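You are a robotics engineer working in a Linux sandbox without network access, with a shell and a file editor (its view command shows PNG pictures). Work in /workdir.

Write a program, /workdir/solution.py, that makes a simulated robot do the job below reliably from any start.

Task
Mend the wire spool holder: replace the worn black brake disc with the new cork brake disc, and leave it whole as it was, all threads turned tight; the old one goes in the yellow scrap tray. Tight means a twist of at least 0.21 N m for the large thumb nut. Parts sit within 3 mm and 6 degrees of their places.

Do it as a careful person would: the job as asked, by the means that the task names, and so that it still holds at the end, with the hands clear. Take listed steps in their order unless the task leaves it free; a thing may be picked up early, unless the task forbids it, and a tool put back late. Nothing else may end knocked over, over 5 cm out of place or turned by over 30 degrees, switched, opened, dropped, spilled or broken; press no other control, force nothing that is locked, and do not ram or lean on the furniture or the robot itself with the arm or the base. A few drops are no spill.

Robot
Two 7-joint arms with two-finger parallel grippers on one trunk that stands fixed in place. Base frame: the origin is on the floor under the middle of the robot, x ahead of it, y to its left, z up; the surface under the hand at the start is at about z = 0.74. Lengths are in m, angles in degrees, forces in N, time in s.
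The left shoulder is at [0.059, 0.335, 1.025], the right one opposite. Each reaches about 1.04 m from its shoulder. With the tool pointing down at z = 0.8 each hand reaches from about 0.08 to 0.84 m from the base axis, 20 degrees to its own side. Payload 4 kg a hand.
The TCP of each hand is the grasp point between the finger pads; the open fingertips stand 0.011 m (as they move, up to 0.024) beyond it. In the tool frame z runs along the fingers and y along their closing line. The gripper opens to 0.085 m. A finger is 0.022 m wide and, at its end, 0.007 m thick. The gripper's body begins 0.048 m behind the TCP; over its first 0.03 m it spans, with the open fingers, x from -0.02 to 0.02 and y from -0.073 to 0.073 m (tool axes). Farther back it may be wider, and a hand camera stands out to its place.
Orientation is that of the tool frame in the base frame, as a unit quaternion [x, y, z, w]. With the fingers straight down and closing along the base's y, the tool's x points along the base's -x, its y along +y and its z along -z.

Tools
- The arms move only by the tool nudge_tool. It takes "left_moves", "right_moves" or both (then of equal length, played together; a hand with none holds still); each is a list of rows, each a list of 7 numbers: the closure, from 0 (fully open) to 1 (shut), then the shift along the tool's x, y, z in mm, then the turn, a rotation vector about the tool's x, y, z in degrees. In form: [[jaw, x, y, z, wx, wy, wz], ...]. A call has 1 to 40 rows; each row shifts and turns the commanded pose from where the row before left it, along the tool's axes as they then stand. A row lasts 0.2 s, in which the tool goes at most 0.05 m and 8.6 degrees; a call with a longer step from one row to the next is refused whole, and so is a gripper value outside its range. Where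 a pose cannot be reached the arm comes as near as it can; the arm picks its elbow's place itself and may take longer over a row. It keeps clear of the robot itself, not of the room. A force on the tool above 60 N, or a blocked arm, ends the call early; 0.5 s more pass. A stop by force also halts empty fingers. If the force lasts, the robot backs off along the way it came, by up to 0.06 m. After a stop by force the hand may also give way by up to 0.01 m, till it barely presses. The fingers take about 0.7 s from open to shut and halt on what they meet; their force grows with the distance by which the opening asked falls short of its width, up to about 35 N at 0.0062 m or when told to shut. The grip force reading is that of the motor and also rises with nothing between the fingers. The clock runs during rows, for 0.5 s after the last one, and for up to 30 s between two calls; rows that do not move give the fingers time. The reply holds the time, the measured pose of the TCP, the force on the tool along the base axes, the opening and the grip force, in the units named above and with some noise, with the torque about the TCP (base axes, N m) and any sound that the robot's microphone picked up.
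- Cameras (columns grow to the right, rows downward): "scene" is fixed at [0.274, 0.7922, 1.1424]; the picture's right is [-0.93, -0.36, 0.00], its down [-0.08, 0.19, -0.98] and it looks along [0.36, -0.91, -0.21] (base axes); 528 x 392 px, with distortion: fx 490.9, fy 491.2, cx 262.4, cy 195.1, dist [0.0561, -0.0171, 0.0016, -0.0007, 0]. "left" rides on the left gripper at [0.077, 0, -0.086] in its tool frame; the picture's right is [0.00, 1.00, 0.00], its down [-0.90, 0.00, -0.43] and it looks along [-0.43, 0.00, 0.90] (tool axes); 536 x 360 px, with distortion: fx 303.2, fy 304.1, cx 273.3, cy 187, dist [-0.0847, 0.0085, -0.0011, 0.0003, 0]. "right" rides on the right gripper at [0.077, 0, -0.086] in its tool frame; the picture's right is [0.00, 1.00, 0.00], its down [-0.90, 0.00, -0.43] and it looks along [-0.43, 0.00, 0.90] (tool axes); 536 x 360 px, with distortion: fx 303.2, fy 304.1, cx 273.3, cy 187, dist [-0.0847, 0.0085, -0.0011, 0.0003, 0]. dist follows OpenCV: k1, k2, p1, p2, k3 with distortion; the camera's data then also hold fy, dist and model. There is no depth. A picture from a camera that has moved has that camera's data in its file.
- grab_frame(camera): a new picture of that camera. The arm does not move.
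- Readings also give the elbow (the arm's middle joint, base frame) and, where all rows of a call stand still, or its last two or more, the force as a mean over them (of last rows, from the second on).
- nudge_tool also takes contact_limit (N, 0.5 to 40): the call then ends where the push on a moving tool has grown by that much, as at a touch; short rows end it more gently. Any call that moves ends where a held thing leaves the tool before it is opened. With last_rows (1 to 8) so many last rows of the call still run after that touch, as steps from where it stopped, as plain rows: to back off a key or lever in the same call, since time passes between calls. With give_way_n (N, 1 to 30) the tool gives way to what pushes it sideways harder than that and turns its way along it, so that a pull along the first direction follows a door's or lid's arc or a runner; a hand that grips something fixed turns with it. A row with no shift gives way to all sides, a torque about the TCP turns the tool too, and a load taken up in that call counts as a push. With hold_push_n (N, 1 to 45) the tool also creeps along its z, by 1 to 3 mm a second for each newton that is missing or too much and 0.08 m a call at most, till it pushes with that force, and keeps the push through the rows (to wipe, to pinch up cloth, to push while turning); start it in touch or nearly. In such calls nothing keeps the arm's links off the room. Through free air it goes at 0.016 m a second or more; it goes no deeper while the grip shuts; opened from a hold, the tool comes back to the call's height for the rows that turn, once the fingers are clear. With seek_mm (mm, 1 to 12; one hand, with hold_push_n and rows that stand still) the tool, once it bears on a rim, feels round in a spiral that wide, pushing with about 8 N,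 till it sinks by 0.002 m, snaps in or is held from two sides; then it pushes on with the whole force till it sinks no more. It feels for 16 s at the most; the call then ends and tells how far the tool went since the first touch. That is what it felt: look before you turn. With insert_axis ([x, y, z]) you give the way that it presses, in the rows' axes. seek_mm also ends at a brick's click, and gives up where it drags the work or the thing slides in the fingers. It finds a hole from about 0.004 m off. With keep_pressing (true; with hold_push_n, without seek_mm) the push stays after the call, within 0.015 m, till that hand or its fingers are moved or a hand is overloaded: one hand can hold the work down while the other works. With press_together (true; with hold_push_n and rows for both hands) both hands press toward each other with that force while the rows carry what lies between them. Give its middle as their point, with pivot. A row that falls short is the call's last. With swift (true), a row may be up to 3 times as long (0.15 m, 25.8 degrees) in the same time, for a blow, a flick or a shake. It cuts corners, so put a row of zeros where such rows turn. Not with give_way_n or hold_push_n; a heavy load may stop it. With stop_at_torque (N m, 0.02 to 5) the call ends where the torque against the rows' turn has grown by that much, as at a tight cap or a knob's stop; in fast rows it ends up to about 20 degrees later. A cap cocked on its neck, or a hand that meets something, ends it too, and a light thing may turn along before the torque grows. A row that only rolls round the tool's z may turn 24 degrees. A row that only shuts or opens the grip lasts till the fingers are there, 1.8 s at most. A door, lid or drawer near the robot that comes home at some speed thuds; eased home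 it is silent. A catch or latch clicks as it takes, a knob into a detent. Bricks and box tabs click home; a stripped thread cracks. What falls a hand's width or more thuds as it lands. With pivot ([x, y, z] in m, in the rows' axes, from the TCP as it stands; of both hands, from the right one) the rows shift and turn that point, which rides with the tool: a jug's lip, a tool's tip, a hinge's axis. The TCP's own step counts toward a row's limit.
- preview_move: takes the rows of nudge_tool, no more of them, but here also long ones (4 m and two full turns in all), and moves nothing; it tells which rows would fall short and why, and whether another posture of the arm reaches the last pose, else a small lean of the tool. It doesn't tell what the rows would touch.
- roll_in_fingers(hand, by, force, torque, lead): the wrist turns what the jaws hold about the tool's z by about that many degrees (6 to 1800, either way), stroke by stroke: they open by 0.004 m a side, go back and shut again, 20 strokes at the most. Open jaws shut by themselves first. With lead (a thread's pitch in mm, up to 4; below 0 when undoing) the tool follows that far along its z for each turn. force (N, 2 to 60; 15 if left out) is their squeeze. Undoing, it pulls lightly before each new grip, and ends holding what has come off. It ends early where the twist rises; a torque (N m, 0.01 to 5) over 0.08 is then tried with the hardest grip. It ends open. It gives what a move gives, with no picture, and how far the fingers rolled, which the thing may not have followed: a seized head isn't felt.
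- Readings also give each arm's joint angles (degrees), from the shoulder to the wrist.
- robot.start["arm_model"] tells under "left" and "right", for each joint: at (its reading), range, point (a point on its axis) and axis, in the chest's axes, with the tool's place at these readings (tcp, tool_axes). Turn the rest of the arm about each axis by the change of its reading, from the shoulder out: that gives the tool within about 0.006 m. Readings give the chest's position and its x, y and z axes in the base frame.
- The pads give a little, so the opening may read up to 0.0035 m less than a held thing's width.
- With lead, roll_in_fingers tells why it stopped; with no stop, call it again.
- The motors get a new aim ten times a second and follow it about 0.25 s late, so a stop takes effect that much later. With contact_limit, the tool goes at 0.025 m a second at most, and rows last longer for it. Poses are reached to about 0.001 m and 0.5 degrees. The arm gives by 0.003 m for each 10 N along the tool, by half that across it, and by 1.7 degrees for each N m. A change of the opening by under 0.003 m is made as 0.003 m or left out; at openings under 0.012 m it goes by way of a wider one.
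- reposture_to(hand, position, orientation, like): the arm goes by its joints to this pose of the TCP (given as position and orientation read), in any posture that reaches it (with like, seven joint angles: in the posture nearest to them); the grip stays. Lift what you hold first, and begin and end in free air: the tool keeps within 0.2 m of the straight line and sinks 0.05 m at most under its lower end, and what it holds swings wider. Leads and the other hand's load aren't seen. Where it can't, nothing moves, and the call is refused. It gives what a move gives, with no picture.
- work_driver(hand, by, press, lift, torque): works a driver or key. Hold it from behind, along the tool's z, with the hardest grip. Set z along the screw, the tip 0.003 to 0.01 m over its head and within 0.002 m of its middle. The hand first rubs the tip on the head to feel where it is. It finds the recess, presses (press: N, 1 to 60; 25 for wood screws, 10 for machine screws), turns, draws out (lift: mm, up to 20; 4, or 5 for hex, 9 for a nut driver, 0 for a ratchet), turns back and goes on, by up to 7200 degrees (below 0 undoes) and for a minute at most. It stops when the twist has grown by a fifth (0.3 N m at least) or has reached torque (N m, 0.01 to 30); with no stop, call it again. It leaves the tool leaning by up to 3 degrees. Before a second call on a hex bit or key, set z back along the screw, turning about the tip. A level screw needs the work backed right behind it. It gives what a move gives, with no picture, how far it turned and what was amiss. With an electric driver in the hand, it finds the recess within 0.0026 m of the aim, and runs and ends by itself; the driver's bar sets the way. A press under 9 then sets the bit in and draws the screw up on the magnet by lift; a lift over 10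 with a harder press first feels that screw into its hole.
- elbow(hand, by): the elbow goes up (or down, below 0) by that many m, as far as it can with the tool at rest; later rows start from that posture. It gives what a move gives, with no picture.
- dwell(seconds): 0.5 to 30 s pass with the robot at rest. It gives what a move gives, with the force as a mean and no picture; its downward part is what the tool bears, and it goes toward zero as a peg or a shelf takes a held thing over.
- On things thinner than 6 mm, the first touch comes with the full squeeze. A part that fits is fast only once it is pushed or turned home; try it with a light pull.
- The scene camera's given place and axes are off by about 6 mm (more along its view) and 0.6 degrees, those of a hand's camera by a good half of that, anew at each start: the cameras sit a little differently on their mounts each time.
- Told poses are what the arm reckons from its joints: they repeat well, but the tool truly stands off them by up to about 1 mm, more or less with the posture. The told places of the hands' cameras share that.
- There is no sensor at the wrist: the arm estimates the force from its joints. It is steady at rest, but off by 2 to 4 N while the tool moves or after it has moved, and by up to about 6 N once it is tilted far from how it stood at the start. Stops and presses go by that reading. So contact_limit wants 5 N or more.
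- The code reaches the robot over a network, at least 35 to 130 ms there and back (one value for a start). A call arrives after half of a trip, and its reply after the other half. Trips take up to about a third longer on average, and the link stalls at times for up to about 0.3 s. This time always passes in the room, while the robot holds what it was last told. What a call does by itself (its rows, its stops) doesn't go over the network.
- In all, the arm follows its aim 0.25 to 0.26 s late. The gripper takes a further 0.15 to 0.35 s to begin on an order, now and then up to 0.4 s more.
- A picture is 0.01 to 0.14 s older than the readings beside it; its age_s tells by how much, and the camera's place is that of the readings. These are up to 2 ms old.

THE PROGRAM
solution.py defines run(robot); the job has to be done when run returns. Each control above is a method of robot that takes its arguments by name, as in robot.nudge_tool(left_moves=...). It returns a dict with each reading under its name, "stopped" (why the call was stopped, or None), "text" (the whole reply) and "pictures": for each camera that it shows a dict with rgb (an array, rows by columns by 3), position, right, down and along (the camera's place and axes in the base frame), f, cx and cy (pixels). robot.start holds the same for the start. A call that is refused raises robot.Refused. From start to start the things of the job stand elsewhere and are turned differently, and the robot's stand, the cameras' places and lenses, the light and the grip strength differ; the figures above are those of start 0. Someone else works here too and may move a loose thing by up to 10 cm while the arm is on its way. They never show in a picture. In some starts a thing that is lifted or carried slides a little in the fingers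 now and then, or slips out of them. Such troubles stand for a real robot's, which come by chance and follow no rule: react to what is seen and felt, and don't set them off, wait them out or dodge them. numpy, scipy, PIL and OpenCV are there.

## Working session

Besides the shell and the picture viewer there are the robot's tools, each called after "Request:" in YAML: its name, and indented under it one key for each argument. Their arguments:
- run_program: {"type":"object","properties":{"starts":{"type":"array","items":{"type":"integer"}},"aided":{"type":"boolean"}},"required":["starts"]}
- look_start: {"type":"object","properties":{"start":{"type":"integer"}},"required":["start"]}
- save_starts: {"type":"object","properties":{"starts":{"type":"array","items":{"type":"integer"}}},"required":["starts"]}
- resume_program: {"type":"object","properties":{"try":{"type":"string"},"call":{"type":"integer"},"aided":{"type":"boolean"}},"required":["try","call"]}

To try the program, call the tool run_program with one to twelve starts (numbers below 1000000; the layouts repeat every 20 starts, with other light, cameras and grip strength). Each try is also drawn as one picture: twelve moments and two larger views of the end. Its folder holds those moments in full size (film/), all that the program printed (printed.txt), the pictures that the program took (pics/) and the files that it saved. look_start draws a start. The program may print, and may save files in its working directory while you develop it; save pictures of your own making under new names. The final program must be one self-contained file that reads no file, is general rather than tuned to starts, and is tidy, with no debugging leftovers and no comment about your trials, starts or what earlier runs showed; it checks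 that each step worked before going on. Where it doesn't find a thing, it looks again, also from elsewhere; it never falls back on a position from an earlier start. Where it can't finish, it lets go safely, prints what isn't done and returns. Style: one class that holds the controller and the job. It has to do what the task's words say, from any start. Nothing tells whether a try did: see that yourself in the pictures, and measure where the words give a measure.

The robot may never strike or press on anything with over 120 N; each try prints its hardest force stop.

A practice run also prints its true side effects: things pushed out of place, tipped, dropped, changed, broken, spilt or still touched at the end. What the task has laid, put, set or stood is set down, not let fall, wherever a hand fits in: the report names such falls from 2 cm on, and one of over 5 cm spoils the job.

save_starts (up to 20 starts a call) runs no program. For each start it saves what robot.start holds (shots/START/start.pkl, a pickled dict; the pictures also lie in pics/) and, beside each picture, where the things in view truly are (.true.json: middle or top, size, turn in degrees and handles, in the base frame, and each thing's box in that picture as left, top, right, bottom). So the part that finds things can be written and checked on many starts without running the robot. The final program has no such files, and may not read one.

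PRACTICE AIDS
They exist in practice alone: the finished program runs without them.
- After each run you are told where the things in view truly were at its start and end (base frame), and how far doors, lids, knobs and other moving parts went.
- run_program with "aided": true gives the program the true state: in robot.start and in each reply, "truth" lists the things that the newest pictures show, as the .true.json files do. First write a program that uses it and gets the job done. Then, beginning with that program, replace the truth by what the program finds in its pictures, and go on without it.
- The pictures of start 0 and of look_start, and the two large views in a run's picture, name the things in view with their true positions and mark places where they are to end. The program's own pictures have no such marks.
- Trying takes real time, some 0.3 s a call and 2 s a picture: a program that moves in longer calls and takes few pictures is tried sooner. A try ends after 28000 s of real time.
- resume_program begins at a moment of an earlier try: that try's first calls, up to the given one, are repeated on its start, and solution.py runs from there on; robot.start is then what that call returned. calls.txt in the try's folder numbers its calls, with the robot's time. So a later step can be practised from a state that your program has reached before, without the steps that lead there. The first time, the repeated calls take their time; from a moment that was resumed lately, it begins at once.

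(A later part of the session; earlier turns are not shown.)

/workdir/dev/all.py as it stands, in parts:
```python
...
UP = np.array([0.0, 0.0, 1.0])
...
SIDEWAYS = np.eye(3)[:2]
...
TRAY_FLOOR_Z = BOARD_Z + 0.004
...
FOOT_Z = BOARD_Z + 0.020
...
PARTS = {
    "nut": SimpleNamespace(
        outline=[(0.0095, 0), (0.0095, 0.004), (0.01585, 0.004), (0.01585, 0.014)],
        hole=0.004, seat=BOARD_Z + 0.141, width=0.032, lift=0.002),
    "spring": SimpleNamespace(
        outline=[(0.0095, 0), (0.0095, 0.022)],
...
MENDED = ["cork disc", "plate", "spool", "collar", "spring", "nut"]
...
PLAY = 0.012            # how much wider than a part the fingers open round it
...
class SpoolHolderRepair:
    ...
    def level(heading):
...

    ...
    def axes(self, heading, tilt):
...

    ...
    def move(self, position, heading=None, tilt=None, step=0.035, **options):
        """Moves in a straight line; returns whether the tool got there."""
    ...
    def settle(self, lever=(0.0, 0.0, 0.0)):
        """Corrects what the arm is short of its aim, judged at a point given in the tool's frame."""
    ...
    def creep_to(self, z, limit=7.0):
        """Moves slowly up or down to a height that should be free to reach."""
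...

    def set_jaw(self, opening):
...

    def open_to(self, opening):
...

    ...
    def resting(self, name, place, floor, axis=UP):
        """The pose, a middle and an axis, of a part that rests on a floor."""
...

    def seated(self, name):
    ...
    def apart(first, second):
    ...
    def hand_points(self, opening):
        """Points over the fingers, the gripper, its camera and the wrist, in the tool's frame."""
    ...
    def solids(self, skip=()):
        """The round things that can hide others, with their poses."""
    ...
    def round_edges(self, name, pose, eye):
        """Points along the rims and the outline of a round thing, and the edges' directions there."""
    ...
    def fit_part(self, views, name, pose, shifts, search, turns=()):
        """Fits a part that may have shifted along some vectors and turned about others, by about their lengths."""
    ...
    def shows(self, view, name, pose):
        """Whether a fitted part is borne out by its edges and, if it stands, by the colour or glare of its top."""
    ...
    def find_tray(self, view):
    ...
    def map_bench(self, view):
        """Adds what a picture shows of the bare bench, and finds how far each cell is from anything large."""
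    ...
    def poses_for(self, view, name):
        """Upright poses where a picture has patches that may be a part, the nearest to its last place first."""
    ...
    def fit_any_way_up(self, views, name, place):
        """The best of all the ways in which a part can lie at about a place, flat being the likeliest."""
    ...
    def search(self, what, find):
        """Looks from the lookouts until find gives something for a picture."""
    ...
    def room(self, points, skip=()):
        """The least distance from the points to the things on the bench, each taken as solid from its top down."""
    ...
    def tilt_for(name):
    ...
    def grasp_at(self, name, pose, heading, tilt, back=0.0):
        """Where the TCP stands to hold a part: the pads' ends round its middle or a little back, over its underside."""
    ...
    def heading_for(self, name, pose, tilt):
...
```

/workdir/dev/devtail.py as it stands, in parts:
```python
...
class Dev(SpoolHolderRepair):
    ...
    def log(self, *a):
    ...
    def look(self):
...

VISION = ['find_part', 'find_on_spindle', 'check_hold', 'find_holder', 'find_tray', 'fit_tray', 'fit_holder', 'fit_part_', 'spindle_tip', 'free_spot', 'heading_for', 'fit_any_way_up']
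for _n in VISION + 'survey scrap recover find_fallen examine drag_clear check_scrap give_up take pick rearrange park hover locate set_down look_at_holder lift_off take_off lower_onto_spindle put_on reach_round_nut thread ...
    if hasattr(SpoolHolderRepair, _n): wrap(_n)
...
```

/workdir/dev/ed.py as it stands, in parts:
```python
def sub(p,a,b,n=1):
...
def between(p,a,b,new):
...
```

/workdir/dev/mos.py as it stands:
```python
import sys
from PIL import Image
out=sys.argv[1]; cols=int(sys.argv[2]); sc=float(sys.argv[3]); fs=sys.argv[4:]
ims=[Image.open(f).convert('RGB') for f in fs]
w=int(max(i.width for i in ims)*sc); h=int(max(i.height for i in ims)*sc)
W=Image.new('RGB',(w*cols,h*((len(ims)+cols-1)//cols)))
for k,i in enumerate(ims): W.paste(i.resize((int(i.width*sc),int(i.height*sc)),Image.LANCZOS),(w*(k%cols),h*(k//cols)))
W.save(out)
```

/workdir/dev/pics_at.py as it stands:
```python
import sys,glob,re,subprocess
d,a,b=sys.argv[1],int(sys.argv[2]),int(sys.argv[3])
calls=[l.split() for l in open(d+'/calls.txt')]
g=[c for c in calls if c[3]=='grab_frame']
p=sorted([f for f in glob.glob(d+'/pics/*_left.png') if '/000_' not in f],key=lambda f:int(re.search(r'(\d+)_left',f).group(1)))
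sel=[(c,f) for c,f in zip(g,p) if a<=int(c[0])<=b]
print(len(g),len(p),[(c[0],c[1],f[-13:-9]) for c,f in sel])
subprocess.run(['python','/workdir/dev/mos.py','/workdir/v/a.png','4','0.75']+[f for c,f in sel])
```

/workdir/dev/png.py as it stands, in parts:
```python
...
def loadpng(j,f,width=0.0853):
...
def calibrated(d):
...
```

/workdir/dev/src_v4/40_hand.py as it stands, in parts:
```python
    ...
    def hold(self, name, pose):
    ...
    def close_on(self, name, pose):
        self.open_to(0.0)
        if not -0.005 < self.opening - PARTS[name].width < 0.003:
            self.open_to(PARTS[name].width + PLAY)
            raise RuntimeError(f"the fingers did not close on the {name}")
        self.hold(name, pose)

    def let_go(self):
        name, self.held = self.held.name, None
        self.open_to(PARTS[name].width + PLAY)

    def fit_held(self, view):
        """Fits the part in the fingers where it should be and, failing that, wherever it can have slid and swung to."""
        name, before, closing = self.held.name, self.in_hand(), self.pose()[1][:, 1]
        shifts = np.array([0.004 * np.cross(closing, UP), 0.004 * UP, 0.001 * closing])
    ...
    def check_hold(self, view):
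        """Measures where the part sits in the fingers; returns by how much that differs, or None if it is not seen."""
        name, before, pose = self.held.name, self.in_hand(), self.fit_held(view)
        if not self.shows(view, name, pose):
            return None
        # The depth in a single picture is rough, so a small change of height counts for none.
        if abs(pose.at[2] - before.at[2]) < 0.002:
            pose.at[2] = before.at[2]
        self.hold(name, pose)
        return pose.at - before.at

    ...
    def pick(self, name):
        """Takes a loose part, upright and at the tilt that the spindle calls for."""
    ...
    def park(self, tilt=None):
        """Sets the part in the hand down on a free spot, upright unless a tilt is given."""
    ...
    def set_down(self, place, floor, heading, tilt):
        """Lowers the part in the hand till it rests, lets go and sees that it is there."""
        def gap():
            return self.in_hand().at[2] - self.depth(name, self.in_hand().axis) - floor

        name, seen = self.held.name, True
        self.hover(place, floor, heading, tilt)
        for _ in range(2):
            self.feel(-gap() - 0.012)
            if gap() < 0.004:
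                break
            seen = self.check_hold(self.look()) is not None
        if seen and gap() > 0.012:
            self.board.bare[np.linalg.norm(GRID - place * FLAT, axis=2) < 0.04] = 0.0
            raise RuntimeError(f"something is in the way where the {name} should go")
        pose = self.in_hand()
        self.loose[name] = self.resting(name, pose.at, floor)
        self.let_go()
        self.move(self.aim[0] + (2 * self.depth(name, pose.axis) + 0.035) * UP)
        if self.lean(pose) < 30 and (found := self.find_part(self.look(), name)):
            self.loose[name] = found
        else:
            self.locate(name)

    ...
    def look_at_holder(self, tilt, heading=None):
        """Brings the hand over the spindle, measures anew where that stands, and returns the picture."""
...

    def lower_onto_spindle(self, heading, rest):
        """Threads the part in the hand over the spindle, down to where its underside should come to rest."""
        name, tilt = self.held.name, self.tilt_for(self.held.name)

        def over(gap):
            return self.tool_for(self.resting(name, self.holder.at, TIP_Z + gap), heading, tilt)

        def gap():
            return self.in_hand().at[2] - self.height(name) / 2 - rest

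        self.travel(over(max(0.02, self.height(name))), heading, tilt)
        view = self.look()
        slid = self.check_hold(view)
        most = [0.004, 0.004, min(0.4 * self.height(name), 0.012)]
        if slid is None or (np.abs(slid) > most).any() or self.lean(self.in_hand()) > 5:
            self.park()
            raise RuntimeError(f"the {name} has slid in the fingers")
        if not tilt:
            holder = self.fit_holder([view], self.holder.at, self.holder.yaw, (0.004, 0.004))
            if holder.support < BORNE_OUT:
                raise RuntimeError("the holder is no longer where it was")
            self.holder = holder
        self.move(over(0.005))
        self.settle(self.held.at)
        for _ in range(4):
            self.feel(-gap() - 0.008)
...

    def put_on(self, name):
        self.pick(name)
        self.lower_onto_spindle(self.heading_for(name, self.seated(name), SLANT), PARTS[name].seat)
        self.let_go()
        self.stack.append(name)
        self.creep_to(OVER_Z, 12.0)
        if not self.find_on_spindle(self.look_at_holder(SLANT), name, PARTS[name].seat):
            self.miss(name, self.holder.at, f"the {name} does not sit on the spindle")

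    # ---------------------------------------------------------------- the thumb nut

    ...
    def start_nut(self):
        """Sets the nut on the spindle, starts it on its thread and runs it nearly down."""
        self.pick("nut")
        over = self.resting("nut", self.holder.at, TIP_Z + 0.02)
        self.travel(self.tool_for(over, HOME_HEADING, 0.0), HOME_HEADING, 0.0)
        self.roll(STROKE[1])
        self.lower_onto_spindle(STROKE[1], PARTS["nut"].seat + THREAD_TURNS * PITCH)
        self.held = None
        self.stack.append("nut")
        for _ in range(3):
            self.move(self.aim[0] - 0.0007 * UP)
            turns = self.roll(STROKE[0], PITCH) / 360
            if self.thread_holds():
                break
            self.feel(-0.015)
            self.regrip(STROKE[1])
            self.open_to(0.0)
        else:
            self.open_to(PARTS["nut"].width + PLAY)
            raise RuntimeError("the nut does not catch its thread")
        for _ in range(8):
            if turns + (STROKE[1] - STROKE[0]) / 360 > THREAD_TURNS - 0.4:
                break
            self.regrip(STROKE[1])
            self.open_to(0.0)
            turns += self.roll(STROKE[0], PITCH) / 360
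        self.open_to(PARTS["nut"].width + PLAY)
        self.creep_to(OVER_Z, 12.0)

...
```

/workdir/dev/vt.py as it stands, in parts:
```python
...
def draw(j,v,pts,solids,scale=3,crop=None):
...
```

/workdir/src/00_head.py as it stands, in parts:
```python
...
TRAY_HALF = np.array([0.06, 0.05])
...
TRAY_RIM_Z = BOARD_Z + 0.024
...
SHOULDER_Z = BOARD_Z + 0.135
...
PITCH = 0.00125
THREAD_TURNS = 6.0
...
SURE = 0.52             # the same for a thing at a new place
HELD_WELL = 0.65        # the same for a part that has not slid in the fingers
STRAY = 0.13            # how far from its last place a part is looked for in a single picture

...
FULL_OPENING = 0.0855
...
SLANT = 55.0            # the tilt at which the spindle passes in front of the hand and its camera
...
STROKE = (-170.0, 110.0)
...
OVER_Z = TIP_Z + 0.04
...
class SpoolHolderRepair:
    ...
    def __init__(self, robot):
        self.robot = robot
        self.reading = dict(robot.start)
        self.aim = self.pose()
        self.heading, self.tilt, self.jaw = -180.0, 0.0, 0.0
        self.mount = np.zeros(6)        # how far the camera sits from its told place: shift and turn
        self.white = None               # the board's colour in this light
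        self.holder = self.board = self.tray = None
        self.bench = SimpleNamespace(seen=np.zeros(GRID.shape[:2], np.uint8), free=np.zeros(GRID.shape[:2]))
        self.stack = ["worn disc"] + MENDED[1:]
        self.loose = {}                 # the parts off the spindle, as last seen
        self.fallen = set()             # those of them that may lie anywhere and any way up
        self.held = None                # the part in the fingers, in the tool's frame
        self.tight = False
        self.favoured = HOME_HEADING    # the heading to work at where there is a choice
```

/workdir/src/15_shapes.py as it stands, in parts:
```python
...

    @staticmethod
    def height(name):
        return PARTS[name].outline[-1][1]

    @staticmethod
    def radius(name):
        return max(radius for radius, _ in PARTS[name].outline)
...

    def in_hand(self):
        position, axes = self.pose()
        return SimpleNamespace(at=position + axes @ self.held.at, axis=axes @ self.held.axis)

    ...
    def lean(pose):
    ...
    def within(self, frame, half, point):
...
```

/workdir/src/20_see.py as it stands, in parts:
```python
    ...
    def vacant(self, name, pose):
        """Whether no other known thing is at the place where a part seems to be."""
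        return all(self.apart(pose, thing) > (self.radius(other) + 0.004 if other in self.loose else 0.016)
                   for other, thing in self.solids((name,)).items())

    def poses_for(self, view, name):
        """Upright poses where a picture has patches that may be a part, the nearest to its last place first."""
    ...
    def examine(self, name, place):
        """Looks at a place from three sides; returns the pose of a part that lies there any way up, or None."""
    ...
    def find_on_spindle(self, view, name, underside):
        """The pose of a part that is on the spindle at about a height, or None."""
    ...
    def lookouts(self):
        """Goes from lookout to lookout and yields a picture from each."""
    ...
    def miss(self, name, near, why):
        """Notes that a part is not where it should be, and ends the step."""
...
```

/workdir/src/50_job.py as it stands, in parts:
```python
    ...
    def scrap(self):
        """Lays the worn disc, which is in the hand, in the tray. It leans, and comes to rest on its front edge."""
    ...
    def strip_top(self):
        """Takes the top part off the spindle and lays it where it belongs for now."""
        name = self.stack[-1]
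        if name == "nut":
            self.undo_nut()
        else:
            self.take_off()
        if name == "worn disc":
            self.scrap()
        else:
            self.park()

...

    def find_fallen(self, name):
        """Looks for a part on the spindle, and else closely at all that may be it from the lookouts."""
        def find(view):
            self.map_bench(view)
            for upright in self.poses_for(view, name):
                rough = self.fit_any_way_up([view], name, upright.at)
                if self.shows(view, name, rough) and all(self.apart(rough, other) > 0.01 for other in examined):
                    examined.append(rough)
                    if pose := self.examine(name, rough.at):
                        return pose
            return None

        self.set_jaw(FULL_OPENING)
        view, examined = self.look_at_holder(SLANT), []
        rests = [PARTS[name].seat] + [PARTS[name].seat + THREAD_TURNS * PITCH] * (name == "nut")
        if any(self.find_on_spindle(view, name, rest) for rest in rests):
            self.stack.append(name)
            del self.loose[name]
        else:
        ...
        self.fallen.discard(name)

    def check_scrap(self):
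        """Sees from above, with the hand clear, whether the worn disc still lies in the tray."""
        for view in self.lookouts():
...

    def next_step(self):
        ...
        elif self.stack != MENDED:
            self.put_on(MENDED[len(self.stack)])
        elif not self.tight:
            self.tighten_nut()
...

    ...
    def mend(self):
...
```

```bash
cd /workdir; for r in 038_start118 038_start121; do echo $r; grep -n reposture runs/$r/calls.txt | tr '\n' ';'; echo; done; ls -d runs/*_start103; grep -n reposture runs/*_start103/calls.txt; n=$(grep reposture runs/038_start118/calls.txt | sed -n 2p | cut -d' ' -f1); python dev/pics_at.py runs/038_start118 $((n-38)) $((n-3)); cp v/a.png v/a1.png; n=$(grep reposture runs/038_start121/calls.txt | sed -n 2p | cut -d' ' -f1); python dev/pics_at.py runs/038_start121 $((n-24)) $((n+4)); cp v/a.png v/a2.png; sed -n "$((n-14)),${n}p" runs/038_start121/calls.txt | tr '\n' ';'; python dev/mos.py v/a.png 1 1 v/a1.png v/a2.png
```

```text
038_start118
2:2 4.1 s reposture_to;363:363 563.2 s reposture_to;498:498 819.9 s reposture_to;
038_start121
2:2 4.8 s reposture_to;304:304 477.2 s reposture_to;316:316 495.6 s reposture_to;512:512 864.7 s reposture_to;
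runs/023_start103
runs/024_start103
runs/023_start103/calls.txt:2:2 3.9 s reposture_to
runs/023_start103/calls.txt:304:304 498.3 s reposture_to
runs/023_start103/calls.txt:481:481 831.2 s reposture_to
runs/024_start103/calls.txt:2:2 3.9 s reposture_to
runs/024_start103/calls.txt:432:432 750.0 s reposture_to
71 71 [('327', '511.2', '/371'), ('332', '516.9', '/376'), ('334', '518.1', '/378'), ('342', '526.7', '/386'), ('347', '532.2', '/392'), ('352', '540.2', '/397'), ('357', '549.5', '/402')]
73 73 [('284', '449.3', '/325'), ('289', '454.9', '/331'), ('291', '456.3', '/333'), ('296', '463.4', '/338'), ('307', '479.0', '/350')]
290 456.2 s dwell;291 456.3 s grab_frame;292 457.4 s nudge_tool;293 461.4 s nudge_tool;294 462.3 s nudge_tool;295 463.4 s dwell;296 463.4 s grab_frame;297 465.5 s nudge_tool;298 467.3 s nudge_tool;299 468.7 s nudge_tool;300 470.0 s nudge_tool;301 470.8 s nudge_tool;302 474.3 s nudge_tool;303 475.8 s nudge_tool;304 477.2 s reposture_to;
```

View /workdir/v/a.png

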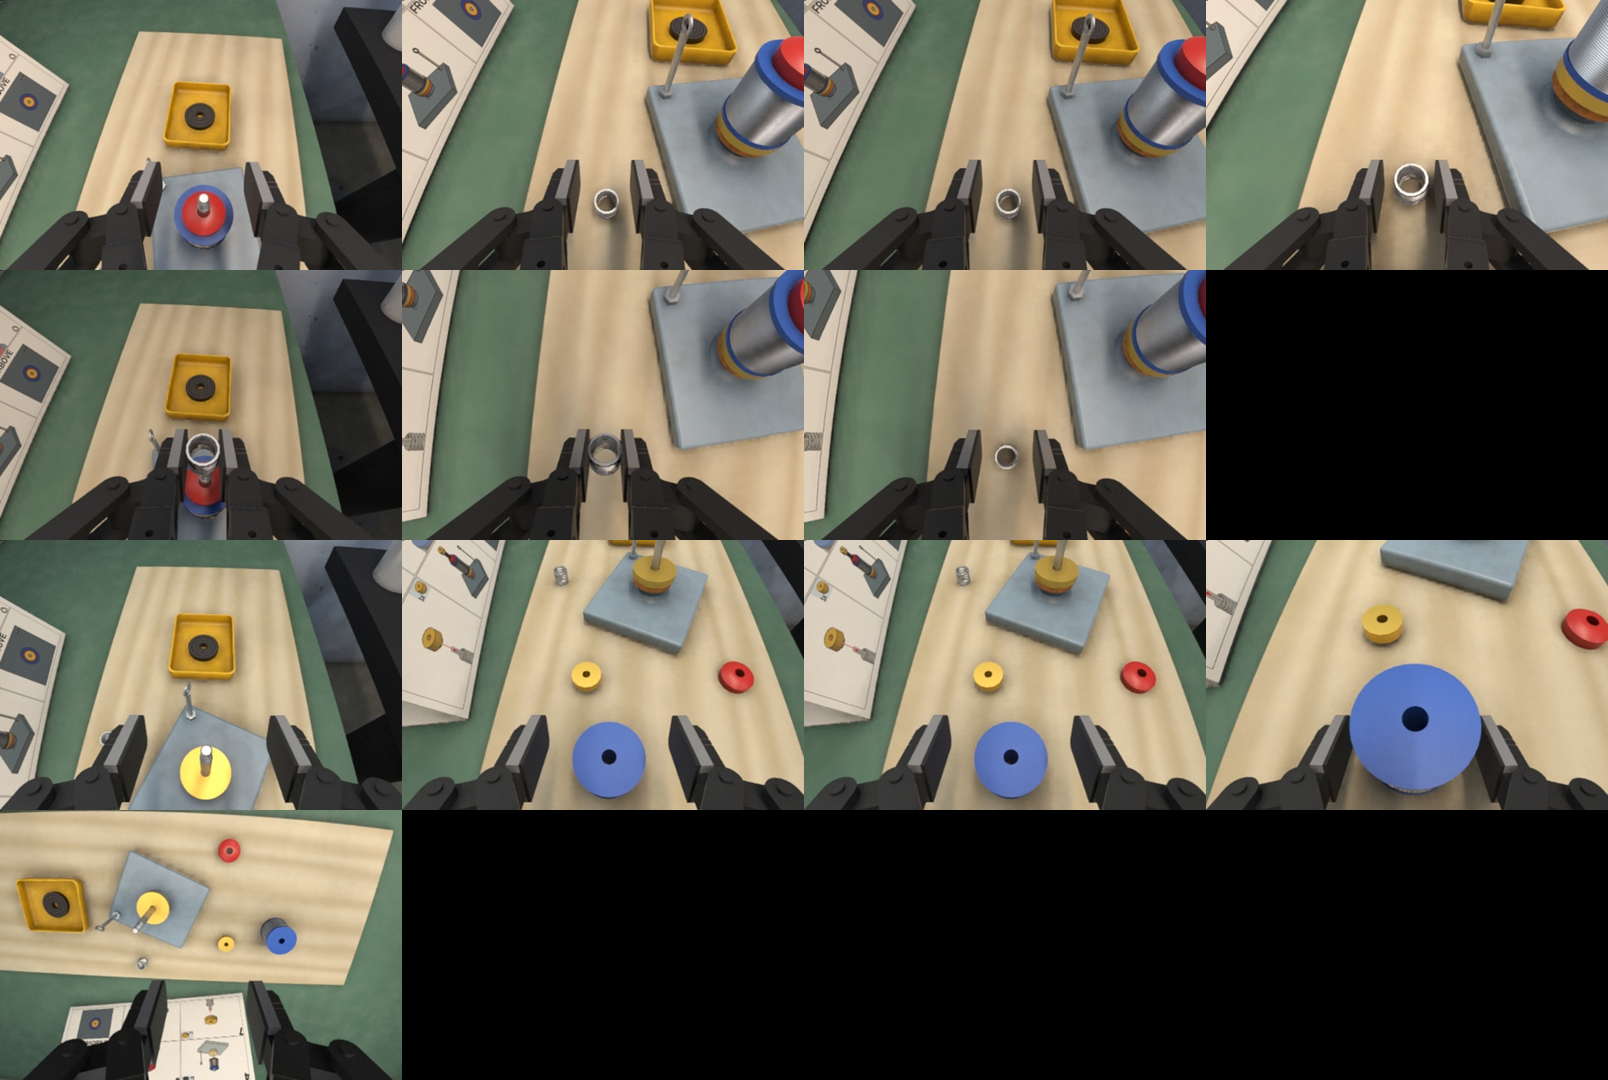

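```bash
cd /workdir; cat > /tmp/t.py <<'E'
exec(open('/workdir/dev/png.py').read())
np.set_printoptions(precision=4)
d='/workdir/runs/038_start120'; j=calibrated(d)
for i,n in enumerate(MENDED):
    j.stack=MENDED[:i]; t=j.tilt_for(n); h=j.heading_for(n,j.seated(n),t); A=j.axes(h,t); p=j.grasp_at(n,j.seated(n),h,t)
    print(n,h,[round(1000*j.room(p+s*j.level(h)+u*UP+j.hand_points(PARTS[n].width+PLAY)@A.T),1) for s,u in ((0,0),(0,-.003),(0,.007),(.004,.007),(.008,.007),(.012,.007),(.016,.007))])
j.stack=MENDED[:-1]; j.tray=j.find_tray(loadpng(j,d+'/pics/443_left.png')); j.loose={'worn disc':j.resting('worn disc',np.array([.589,-.068,0]),TRAY_FLOOR_Z),'nut':j.resting('nut',np.array([.535,.14,0]),FOOT_Z)}; j.fallen={'nut'}
vs=[loadpng(j,d+'/pics/%d_left.png'%k) for k in (452,456,460)]; ims=[]
for k in (443,446):
    v=loadpng(j,d+'/pics/%d_left.png'%k); j.map_bench(v)
    for u in j.poses_for(v,'nut'):
        r=j.fit_any_way_up([v],'nut',u.at); print(k,u.at,r,j.shows(v,'nut',r))
        if j.shows(v,'nut',r) and j.apart(r,j.tray)<0.1:
            f=j.fit_any_way_up(vs,'nut',r.at); print('   ',f,[round(j.fit_part([x],'nut',f,1e-5*SIDEWAYS,()).support,2) for x in vs])
            ims=[draw(j,x,j.round_edges('nut',f,x.eye)[0],{**j.solids(('nut',)),'nut':f},4,400) for x in vs]
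if ims: cv2.imwrite('/workdir/v/a.png',np.hstack(ims))
E
python /tmp/t.py; for d in runs/034_* runs/035_*; do grep -A12 "> lower_onto_spindle 110" $d/log.txt | grep contact_limit | head -1 | cut -c1-130; grep "look_at_holder view" $d/log.txt | tail -1 >/dev/null; grep "< fit_holder" $d/log.txt | tail -3 | head -1 | cut -c1-100; done
```

```text
cork disc -90.0 [np.float64(13.2), np.float64(13.0), np.float64(16.1), np.float64(16.4), np.float64(17.1), np.float64(18.1), np.float64(16.8)]
plate -90.0 [np.float64(8.5), np.float64(8.1), np.float64(12.6), np.float64(12.8), np.float64(13.3), np.float64(14.1), np.float64(15.3)]
spool -90.0 [np.float64(13.7), np.float64(11.1), np.float64(20.2), np.float64(20.3), np.float64(20.6), np.float64(20.1), np.float64(16.1)]
collar -90.0 [np.float64(1.9), np.float64(0.0), np.float64(8.9), np.float64(8.9), np.float64(8.9), np.float64(9.0), np.float64(9.6)]
spring -90.0 [np.float64(2.4), np.float64(0.0), np.float64(9.4), np.float64(9.4), np.float64(9.4), np.float64(9.6), np.float64(10.6)]
nut -90.0 [np.float64(12.9), np.float64(12.5), np.float64(16.2), np.float64(16.5), np.float64(16.4), np.float64(16.2), np.float64(16.6)]
446 [ 0.6028 -0.0352  0.763 ] namespace(at=array([ 0.6136, -0.0191,  0.7721]), axis=array([ 0.1246,  0.9922, -0.0005]), support=np.float64(0.6020408163265306)) True
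    namespace(at=array([ 0.6201, -0.0111,  0.7718]), axis=array([0.0184, 0.9998, 0.0038]), support=np.float64(0.5223880597014925)) [np.float64(0.42), np.float64(0.72), np.float64(0.31)]
  703.7 #454     . nudge_tool 5 contact_limit=7.0 [0.5338, 0.0938, 0.9254] F [-0.6, -2.1, 2.0] w 0.0311 J [62, 54, 76, 81, -52, 85
  700.9 #452     < fit_holder <at=[0.5337 0.0927 0.    ] yaw=-75.15 support=0.6308>  cpu 0.3
  892.7 #506     < fit_holder <at=[0.5025 0.0913 0.    ] yaw=64.77 support=0.5304>  cpu 0.2
 1085.1 #615     . nudge_tool 5 contact_limit=7.0 [0.5472, 0.0681, 0.9255] F [0.8, -1.5, 2.2] w 0.0309 J [61, 54, 72, 76, -51, 84,
 1080.9 #612     < fit_holder <at=[0.5466 0.0674 0.    ] yaw=-69.21 support=0.7155>  cpu 0.3
 1290.4 #786     . nudge_tool 5 contact_limit=7.0 [0.4639, 0.1026, 0.9251] F [-1.7, -0.5, 2.4] w 0.0307 J [74, 53, 86, 96, -53, 83
 1283.2 #780     < fit_holder <at=[0.4635 0.1029 0.    ] yaw=-77.98 support=0.5461>  cpu 0.3
  694.5 #452     . nudge_tool 5 contact_limit=7.0 [0.5756, 0.0899, 0.9255] F [0.0, 0.1, 2.3] w 0.0316 J [56, 56, 72, 72, -52, 87, 
  688.9 #447     < fit_holder <at=[0.5753 0.0914 0.    ] yaw=-126.6 support=0.7146>  cpu 0.3
  752.4 #492     . nudge_tool 5 contact_limit=7.0 [0.5277, 0.1693, 0.9255] F [-1.1, -1.6, 1.0] w 0.032 J [60, 55, 85, 89, -55, 86,
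  745.7 #486     < fit_holder <at=[0.5284 0.1696 0.    ] yaw=-114.2 support=0.6686>  cpu 0.3
  809.3 #493     . nudge_tool 5 contact_limit=7.0 [0.6593, 0.0998, 0.9347] F [1.3, 0.6, -0.1] w 0.0312 J [38, 56, 50, 48, -40, 89,
  802.5 #487     < fit_holder <at=[0.6599 0.0988 0.    ] yaw=-75.58 support=0.6206>  cpu 0.3
 1632.4 #943     . nudge_tool 5 contact_limit=7.0 [0.6381, 0.0713, 0.9249] F [2.1, 0.9, 0.0] w 0.0316 J [44, 58, 59, 52, -46, 89, 
 1625.6 #937     < fit_holder <at=[0.6387 0.0708 0.    ] yaw=-96.02 support=0.5874>  cpu 0.3
  851.3 #504     . nudge_tool 5 contact_limit=7.0 [0.502, 0.0905, 0.9255] F [-0.9, -1.5, 3.2] w 0.0313 J [68, 54, 82, 87, -54, 85,
  847.2 #501     < fit_holder <at=[0.5025 0.0913 0.    ] yaw=-115.3 support=0.7208>  cpu 0.3
  840.4 #507     . nudge_tool 5 contact_limit=7.0 [0.5473, 0.068, 0.9253] F [0.2, -1.3, 1.5] w 0.0313 J [61, 54, 72, 75, -50, 85, 
  833.1 #501     < fit_holder <at=[0.5468 0.0672 0.    ] yaw=-69.06 support=0.6537>  cpu 0.3
```

View /workdir/v/a.png

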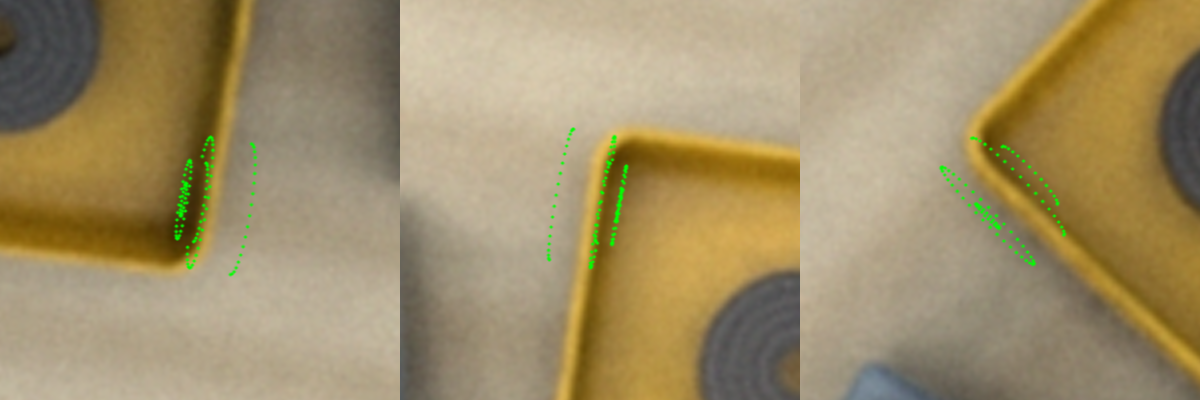

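```bash
cd /workdir; python - <<'E'
import glob,re,os,numpy as np,collections
R=collections.defaultdict(list); M=[]
for d in sorted(glob.glob('runs/0[23]*_start*')):
    if not os.path.exists(d+'/log.txt') or d<'runs/022': continue
    L=open(d+'/log.txt').read().splitlines(); k=0; order=['nut','spring','collar','spool','plate','worn disc']; name=None; inlift=False
    for i,l in enumerate(L):
        m=re.search(r'< find_on_spindle (.+?) <',l)
        if m: name=m.group(1)
        if '> ' in l and re.search(r'> [a-z_]+',l.split('<')[0]): inlift='> lift_off' in l
        m=re.search(r'< check_hold (None|\[.*?\])',l)
        if m and inlift: R[name].append([np.nan]*3 if m.group(1)=='None' else np.array(m.group(1)[1:-1].split(),float)*1000)
        if '< find_holder <' in l:
            c=[re.search(r'yaw=(\S+) support=([\d.]+)',x) for x in L[i-4:i]]
            if all(c):
                c=sorted([(float(x.group(2)),float(x.group(1))) for x in c])[::-1]; M.append((round(c[0][0]-c[1][0],3),round(c[0][1]),d[5:],l[:8]))
for n,v in R.items():
    v=np.array(v); print(n,len(v),'nan',np.isnan(v[:,0]).sum(),'lat',np.sort(np.hypot(v[:,0],v[:,1]))[-5:].round(1),'z',np.sort(v[:,2])[:5].round(1),np.sort(v[:,2])[-3:].round(1))
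print(len(M),sorted(M)[:12]); print([m for m in M if not -135<(m[1]+180)%360-180<-45])
E
```

```text
spring 23 nan 0 lat [0.8 0.9 1.5 1.6 1.7] z [0. 0. 0. 0. 0.] [0. 0. 0.]
collar 24 nan 0 lat [0.8 0.9 0.9 0.9 1. ] z [0. 0. 0. 0. 0.] [0. 0. 0.]
spool 23 nan 0 lat [0.6 0.7 0.7 0.7 1.1] z [0. 0. 0. 0. 0.] [0. 0. 0.]
plate 23 nan 0 lat [0.8 0.8 0.8 0.9 0.9] z [0. 0. 0. 0. 0.] [0. 0. 0.]
worn disc 22 nan 0 lat [0.8 0.8 0.9 0.9 1.3] z [0. 0. 0. 0. 0.] [0. 0. 0.]
nut 21 nan 0 lat [1.1 1.1 1.3 1.4 1.7] z [-2.5 -2.2 -2.1  0.   0. ] [0. 0. 0.]
242 [(0.06, -76, '025_start47', '  235.1 '), (0.066, -76, '025_start47', '  190.4 '), (0.074, -97, '037_start115', '  197.2 '), (0.074, -78, '034_start65', '  662.5 '), (0.074, -76, '025_start47', ' 1291.0 '), (0.075, -75, '024_start40', '    7.5 '), (0.078, -78, '034_start65', '  918.7 '), (0.084, -78, '034_start65', '  186.3 '), (0.086, -76, '025_start47', '  641.9 '), (0.088, -97, '034_start75', ' 1476.3 '), (0.088, -76, '025_start47', '  320.5 '), (0.09, -97, '034_start75', '  971.3 ')]
[(0.132, -143, '025_start41', ' 3116.6 '), (0.099, -143, '025_start41', ' 3141.7 '), (0.122, -143, '025_start41', ' 3168.1 '), (0.104, -143, '025_start41', ' 3192.6 '), (0.108, -144, '025_start41', ' 3218.7 '), (0.115, -143, '025_start41', ' 3244.4 '), (0.099, -143, '025_start41', ' 3270.3 '), (0.123, -144, '025_start41', ' 3291.9 '), (0.113, -144, '025_start41', ' 3318.2 '), (0.098, -144, '025_start41', ' 3343.4 '), (0.11, -144, '025_start41', ' 3369.9 ')]
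```

```bash
cd /workdir; rm -rf dev/src_v5; cp -r src dev/src_v5; cat > /tmp/e8.py <<'E'
import sys; sys.path.insert(0,'/workdir/dev')
from ed import *
sub('src/00_head.py','''HELD_WELL = 0.65        # the same for a part that has not slid in the fingers
''','''BEYOND_DOUBT = 0.65     # the same for a fit that needs no comparing with others
''')
sub('src/40_hand.py','HELD_WELL','BEYOND_DOUBT')
sub('src/00_head.py','''        self.tight = False
''','''        self.retaken = set()            # the parts that were put back once for a better grip
        self.tight = False
''')
sub('src/15_shapes.py','''    def in_hand(self):''','''    @staticmethod
    def landing(name):
        """Where a part's underside comes to rest when it is laid on the stack: for the nut, at its thread's start."""
        return PARTS[name].seat + THREAD_TURNS * PITCH * (name == "nut")

    def in_hand(self):''')
sub('src/40_hand.py','''        """Measures where the part sits in the fingers; returns by how much that differs, or None if it is not seen."""''',
 '''        """Measures where the part sits in the fingers; returns whether it is seen there."""''')
sub('src/40_hand.py','''        if not self.shows(view, name, pose):
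            return None
        # The depth''','''        if not self.shows(view, name, pose):
            return False
        # The depth''')
sub('src/40_hand.py','''        self.hold(name, pose)
        return pose.at - before.at
''','''        self.hold(name, pose)
        return True

    def held_poorly(self):
        """Whether the part has slid so far that the fingers may lose it on the way."""
        name = self.held.name
        slid = np.linalg.norm(self.grasp_at(name, self.in_hand(), self.heading, self.tilt) - self.pose()[0])
        return slid > np.clip(0.3 * self.height(name), 0.003, 0.008)
''')
sub('src/40_hand.py','seen = self.check_hold(self.look()) is not None','seen = self.check_hold(self.look())')
sub('src/40_hand.py','''    def lower_onto_spindle(self, heading, rest):
        """Threads the part in the hand over the spindle, down to where its underside should come to rest."""''','''    def lower_onto_spindle(self, heading):
        """Threads the part in the hand over the spindle, down to where it comes to rest."""''')
sub('src/40_hand.py','self.height(name) / 2 - rest','self.height(name) / 2 - self.landing(name)')
sub('src/40_hand.py','''        slid = self.check_hold(view)
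        most = [0.004, 0.004, min(0.4 * self.height(name), 0.012)]
        if slid is None or (np.abs(slid) > most).any() or self.lean(self.in_hand()) > 5:
            self.park()
            raise RuntimeError(f"the {name} has slid in the fingers")
''','''        if not self.check_hold(view) or self.lean(self.in_hand()) > 5:
            self.park()
            raise RuntimeError(f"the {name} is not upright in the fingers")
''')
between('src/40_hand.py','    def put_on(self, name):','    # ---------------------------------------------------------------- the thumb nut','''    def put_on(self):
        """Lays the part in the hand on the stack and sees that it sits there."""
        name, tilt = self.held.name, self.tilt_for(self.held.name)
        self.lower_onto_spindle(self.heading_for(name, self.seated(name), tilt))
        self.let_go()
        self.stack.append(name)
        self.creep_to(OVER_Z, 12.0)
        if not self.find_on_spindle(self.look_at_holder(tilt), name, self.landing(name)):
            self.miss(name, self.holder.at, f"the {name} does not sit on the spindle")

''')
sub('src/40_hand.py','''        self.lower_onto_spindle(STROKE[1], PARTS["nut"].seat + THREAD_TURNS * PITCH)
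        self.held = None
        self.stack.append("nut")
''','''        self.lower_onto_spindle(STROKE[1])
        self.held = None
        self.stack.append("nut")
        centred = self.grasp_at("nut", self.resting("nut", self.holder.at, self.landing("nut")), STROKE[1], 0.0)
        if np.linalg.norm(self.pose()[0] - centred) > 0.003:
            self.open_to(PARTS["nut"].width + PLAY)
            self.move(centred, step=0.005)
            self.settle()
            self.open_to(0.0)
''')
sub('src/50_job.py','''        if name == "worn disc":
            self.scrap()
''','''        if self.held_poorly() and self.lean(self.in_hand()) <= 5 and name not in self.retaken:
            self.retaken.add(name)
            self.put_on()
        elif name == "worn disc":
            self.scrap()
''')
sub('src/50_job.py','''            self.put_on(MENDED[len(self.stack)])
''','''            self.pick(MENDED[len(self.stack)])
            self.put_on()
''')
between('src/50_job.py','    def find_fallen(self, name):','    def check_scrap(self):','''    def find_anywhere(self, name):
        """Looks closely at all that may be a part, from lookout to lookout, and returns the best match."""
        examined, matches = [], []
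        for view in self.lookouts():
            self.map_bench(view)
            for upright in self.poses_for(view, name):
                rough = self.fit_any_way_up([view], name, upright.at)
                if self.shows(view, name, rough) and all(self.apart(rough, other) > 0.01 for other in examined):
                    examined.append(rough)
                    if pose := self.examine(name, rough.at):
                        if pose.support > BEYOND_DOUBT:
                            return pose
                        matches.append(pose)
        if not matches:
            raise RuntimeError(f"the {name} is not in sight")
        return max(matches, key=lambda match: match.support)

    def find_fallen(self, name):
        """Looks for a part on the spindle, and else all over the bench."""
        self.set_jaw(FULL_OPENING)
        view = self.look_at_holder(SLANT)
        if any(self.find_on_spindle(view, name, rest) for rest in {PARTS[name].seat, self.landing(name)}):
            self.stack.append(name)
            del self.loose[name]
        else:
            self.loose[name] = self.find_on_spindle(view, name, SHOULDER_Z) or self.find_anywhere(name)
        self.fallen.discard(name)

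''')
sub('src/20_see.py','''        """Whether no other known thing is at the place where a part seems to be."""
''','''        """Whether no other known thing is at the place where a part seems to be."""
        if self.tray and pose.at[2] < TRAY_RIM_Z and self.within(self.tray, TRAY_HALF + 0.003, pose.at):
            if not self.within(self.tray, TRAY_HALF - 0.006, pose.at):
                return False
''')
E
python /tmp/e8.py; awk 'length>120 {print FILENAME": "FNR}' src/*.py; sed -i "s/ find_fallen examine/ find_fallen find_anywhere examine/; s/'check_hold', 'find_holder'/'check_hold', 'held_poorly', 'find_holder'/" dev/devtail.py
cat > dev/slide.py <<'E'


class Slide(Dev):
    """Takes each part too high once in each direction, while the model believes in the usual grasp."""
    def __init__(self, robot):
        super().__init__(robot)
        self.rng = np.random.default_rng(int(robot.start['pictures']['left']['rgb'].sum() % 1000))
        self.done = set(); self.high = 0.0

    def close_on(self, name, pose):
        key = (name, 'take' in self.where)
        if key not in self.done and (name != 'spool' or True):
            self.done.add(key)
            d = {'nut': 0.007, 'spring': 0.008, 'collar': 0.0045, 'spool': 0.012}.get(name, 0.004) * self.rng.uniform(0.85, 1.1)
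            shift = d * UP + self.rng.uniform(-0.002, 0.002) * self.level(self.heading)
            self.move(self.aim[0] + shift, step=0.005); self.settle()
            print('SLIDE', key, shift.round(4)); self.log('SLIDE', key, shift)
            pose = SimpleNamespace(at=pose.at + shift, axis=pose.axis)
        super().close_on(name, pose)

    def reach_round_nut(self, heading):
        nut = super().reach_round_nut(heading)
        if 'undo' not in self.done:
            self.done.add('undo')
            self.move(self.aim[0] + 0.006 * UP, step=0.005); self.settle()
            print('SLIDE nut off')
        return nut


def run(robot):
    job = Slide(robot)
    try:
        job.mend()
    except Exception:
        job.log(traceback.format_exc()); raise
    print('retaken', job.retaken, 'clock', job.reading['clock'], 'looks', job.n, 'calls', job.ncall)
E
dev/build.sh dev dev/slide.py; sed -i 's/^np.set_printoptions(precision=4)$/np.set_printoptions(precision=4)/' /tmp/t.py; cat >> /tmp/t.py <<'E'
print('vacant', j.vacant('nut', f), j.tray)
E
python /tmp/t.py | tail -3
```

```text
1678 solution.py
446 [ 0.6028 -0.0352  0.763 ] namespace(at=array([ 0.6136, -0.0191,  0.7721]), axis=array([ 0.1246,  0.9922, -0.0005]), support=np.float64(0.6020408163265306)) True
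    namespace(at=array([ 0.6201, -0.0111,  0.7718]), axis=array([0.0184, 0.9998, 0.0038]), support=np.float64(0.5223880597014925)) [np.float64(0.42), np.float64(0.72), np.float64(0.31)]
vacant False namespace(at=array([ 0.588, -0.067,  0.   ]), yaw=np.float64(-90.0), half=array([0.058, 0.047]), area=2409.5)
```

Request:
run_program:
  starts: [40,55,57]
  aided: true

```text
start 40: the program ran to its end; ended at 1948 s after 1052 calls; force stops 1, the hardest at 83 N; side effects: address label feed was pushed out of place; picture: runs/041_start40/film.png
truly, at the start (base frame, m): spool holder foot middle [0.534, 0.094, 0.831], turned -75.0 degrees; cork brake disc middle [0.707, 0.181, 0.756], turned -54.0 degrees; brass carrier plate middle [0.534, 0.094, 0.8], turned -75.0 degrees; small blue spool middle [0.534, 0.094, 0.831], turned -75.0 degrees; red clamp collar middle [0.534, 0.094, 0.864], turned -75.0 degrees; brake spring middle [0.534, 0.094, 0.882], turned -75.0 degrees; large thumb nut middle [0.534, 0.094, 0.9], turned -75.0 degrees; worn black brake disc middle [0.534, 0.094, 0.792], turned -75.0 degrees; scrap tray top [0.587, -0.069, 0.756], turned -89.0 degrees
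truly, at the end (base frame, m): spool holder foot middle [0.534, 0.094, 0.831], turned -75.0 degrees; cork brake disc middle [0.534, 0.093, 0.792], turned -76.0 degrees; brass carrier plate middle [0.534, 0.095, 0.8], turned -75.0 degrees; small blue spool middle [0.534, 0.094, 0.831], turned -77.0 degrees; red clamp collar middle [0.534, 0.094, 0.864], turned -85.0 degrees; brake spring middle [0.655, 0.125, 0.763], turned -68.0 degrees; large thumb nut middle [0.569, 0.117, 0.779], turned 11.0 degrees; worn black brake disc middle [0.588, -0.069, 0.76], turned -105.0 degrees; scrap tray top [0.587, -0.07, 0.756], turned -89.0 degrees
truly, parts that move: brown mailer right inner wall turns from 90 (shut) to 0 (open) degrees: -0 at the start, -0 to -0 on the way, -0 at the end; brown mailer right wall top turns from 90 (shut) to 0 (open) degrees: -0 at the start, -0 to -0 on the way, -0 at the end; brown mailer right back ear turns from 90 (shut) to 0 (open) degrees: 0 at the start, 0 to 0 on the way, 0 at the end; brown mailer right lid wing turns from 90 (shut) to 0 (open) degrees: 0 at the start, 0 to 0 on the way, 0 at the end; brown mailer right outer wall turns from 90 (shut) to 0 (open) degrees: -0 at the start, -0 to -0 on the way, -0 at the end
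SLIDE nut off
Setback: the nut slipped out of the fingers.
SLIDE ('spring', False) [ 0.     -0.0015  0.0087]
Setback: the spring slipped out of the fingers.
SLIDE ('collar', False) [ 0.     -0.0005  0.0048]
SLIDE ('spool', False) [-0.      0.001   0.0116]
SLIDE ('plate', False) [-0.      0.0004  0.0038]
SLIDE ('worn disc', False) [-0.0003 -0.0015  0.004 ]
SLIDE ('cork disc', True) [-0.0001  0.0006  0.0035]
SLIDE ('plate', True) [ 0.     -0.001   0.0035]
SLIDE ('spool', True) [-0.      0.0017  0.0107]
Setback: the spool slipped out of the fingers.
SLIDE ('collar', True) [-0.0001  0.0008  0.0043]
SLIDE ('spring', True) [ 0.     -0.0004  0.008 ]
Setback: the spring does not go onto the spindle.
Setback: the spring slipped out of the fingers.
Setback: the arm did not get where it was sent.
Setback: the arm did not get where it was sent.
Setback: the arm did not get where it was sent.
Setback: the arm did not get where it was sent.
Setback: the arm did not get where it was sent.
Setback: the arm did not get where it was sent.
Setback: the arm did not get where it was sent.
Setback: the arm did not get where it was sent.
Not done: the spring is not back on the spindle; the nut is not back on the spindle; the nut has not been tightened.
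retaken {'spool', 'plate', 'spring', 'worn disc', 'collar'} clock 1948.3 looks 188 calls 1052

start 55: the program ran to its end; ended at 1000 s after 624 calls; force stops 0; side effects: none; picture: runs/041_start55/film.png
truly, at the start (base frame, m): spool holder foot middle [0.639, 0.071, 0.831], turned -96.0 degrees; cork brake disc middle [0.781, 0.1, 0.756], turned 99.0 degrees; brass carrier plate middle [0.639, 0.071, 0.8], turned -96.0 degrees; small blue spool middle [0.639, 0.071, 0.831], turned -96.0 degrees; red clamp collar middle [0.639, 0.071, 0.864], turned -96.0 degrees; brake spring middle [0.639, 0.071, 0.882], turned -96.0 degrees; large thumb nut middle [0.639, 0.071, 0.9], turned -96.0 degrees; worn black brake disc middle [0.639, 0.071, 0.792], turned -96.0 degrees; scrap tray top [0.679, -0.125, 0.756], turned -91.0 degrees
truly, at the end (base frame, m): spool holder foot middle [0.638, 0.071, 0.831], turned -96.0 degrees; cork brake disc middle [0.639, 0.071, 0.792], turned 79.0 degrees; brass carrier plate middle [0.638, 0.071, 0.8], turned -89.0 degrees; small blue spool middle [0.638, 0.071, 0.831], turned -99.0 degrees; red clamp collar middle [0.638, 0.071, 0.864], turned -87.0 degrees; brake spring middle [0.638, 0.071, 0.882], turned -98.0 degrees; large thumb nut middle [0.638, 0.071, 0.9], turned 126.0 degrees; worn black brake disc middle [0.68, -0.121, 0.76], turned -84.0 degrees; scrap tray top [0.68, -0.125, 0.756], turned -91.0 degrees; spool holder board middle [0.681, 0.065, 0.746], turned -91.0 degrees
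SLIDE nut off
SLIDE ('spring', False) [-0.      0.0016  0.0073]
SLIDE ('collar', False) [-0.      0.0008  0.0047]
SLIDE ('spool', False) [-0.      0.0019  0.0131]
SLIDE ('plate', False) [-0.      0.0016  0.0043]
SLIDE ('worn disc', False) [ 0.     -0.0004  0.0035]
SLIDE ('cork disc', True) [-0.0002  0.0007  0.0034]
SLIDE ('plate', True) [ 0.     -0.0001  0.0039]
SLIDE ('spool', True) [-0.      0.002   0.0122]
SLIDE ('collar', True) [-0.0005  0.0015  0.0043]
SLIDE ('spring', True) [ 0.     -0.0001  0.007 ]
SLIDE ('nut', True) [-0.      0.0013  0.0062]
The cork disc is fitted, the nut is tight and the worn disc lies in the tray.
retaken {'spool', 'spring', 'nut', 'plate', 'worn disc'} clock 1000.2 looks 87 calls 624

start 57: the program ran to its end; ended at 1093 s after 684 calls; force stops 0; side effects: none; picture: runs/041_start57/film.png
truly, at the start (base frame, m): spool holder foot middle [0.464, 0.194, 0.831], turned -77.0 degrees; cork brake disc middle [0.434, 0.399, 0.756], turned 111.0 degrees; brass carrier plate middle [0.464, 0.194, 0.8], turned -77.0 degrees; small blue spool middle [0.464, 0.194, 0.831], turned -77.0 degrees; red clamp collar middle [0.464, 0.194, 0.864], turned -77.0 degrees; brake spring middle [0.464, 0.194, 0.882], turned -77.0 degrees; large thumb nut middle [0.464, 0.194, 0.9], turned -77.0 degrees; worn black brake disc middle [0.464, 0.194, 0.792], turned -77.0 degrees; scrap tray top [0.44, -0.006, 0.756], turned -92.0 degrees; yellow scrap tray middle [0.44, -0.006, 0.764], turned -92.0 degrees; spool holder board middle [0.446, 0.184, 0.746], turned -92.0 degrees
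truly, at the end (base frame, m): spool holder foot middle [0.464, 0.194, 0.831], turned -77.0 degrees; cork brake disc middle [0.464, 0.194, 0.792], turned 109.0 degrees; brass carrier plate middle [0.464, 0.194, 0.8], turned -76.0 degrees; small blue spool middle [0.464, 0.193, 0.831], turned -76.0 degrees; red clamp collar middle [0.464, 0.194, 0.864], turned -76.0 degrees; brake spring middle [0.465, 0.194, 0.882], turned -68.0 degrees; large thumb nut middle [0.464, 0.194, 0.9], turned -7.0 degrees; worn black brake disc middle [0.44, -0.004, 0.76], turned -76.0 degrees; scrap tray top [0.44, -0.007, 0.756], turned -92.0 degrees; spool holder board middle [0.446, 0.184, 0.746], turned -92.0 degrees; yellow scrap tray middle [0.44, -0.007, 0.764], turned -92.0 degrees; spool holder leaflet middle [0.787, 0.14, 0.873], turned -105.0 degrees
SLIDE nut off
SLIDE ('spring', False) [ 0.     -0.0004  0.0072]
SLIDE ('collar', False) [ 0.     -0.0001  0.0046]
SLIDE ('spool', False) [-0.      0.0013  0.0115]
SLIDE ('plate', False) [-0.      0.0014  0.0037]
SLIDE ('worn disc', False) [ 0.     -0.0002  0.0039]
SLIDE ('cork disc', True) [-0.      0.0012  0.0041]
SLIDE ('plate', True) [-0.      0.002   0.0035]
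SLIDE ('spool', True) [-0.      0.0011  0.0113]
SLIDE ('collar', True) [-0.      0.0005  0.0044]
SLIDE ('spring', True) [-0.      0.0003  0.0076]
SLIDE ('nut', True) [-0.      0.0007  0.0063]
The cork disc is fitted, the nut is tight and the worn disc lies in the tray.
retaken {'worn disc', 'spring', 'plate', 'spool', 'nut', 'collar'} clock 1093.1 looks 94 calls 684
```

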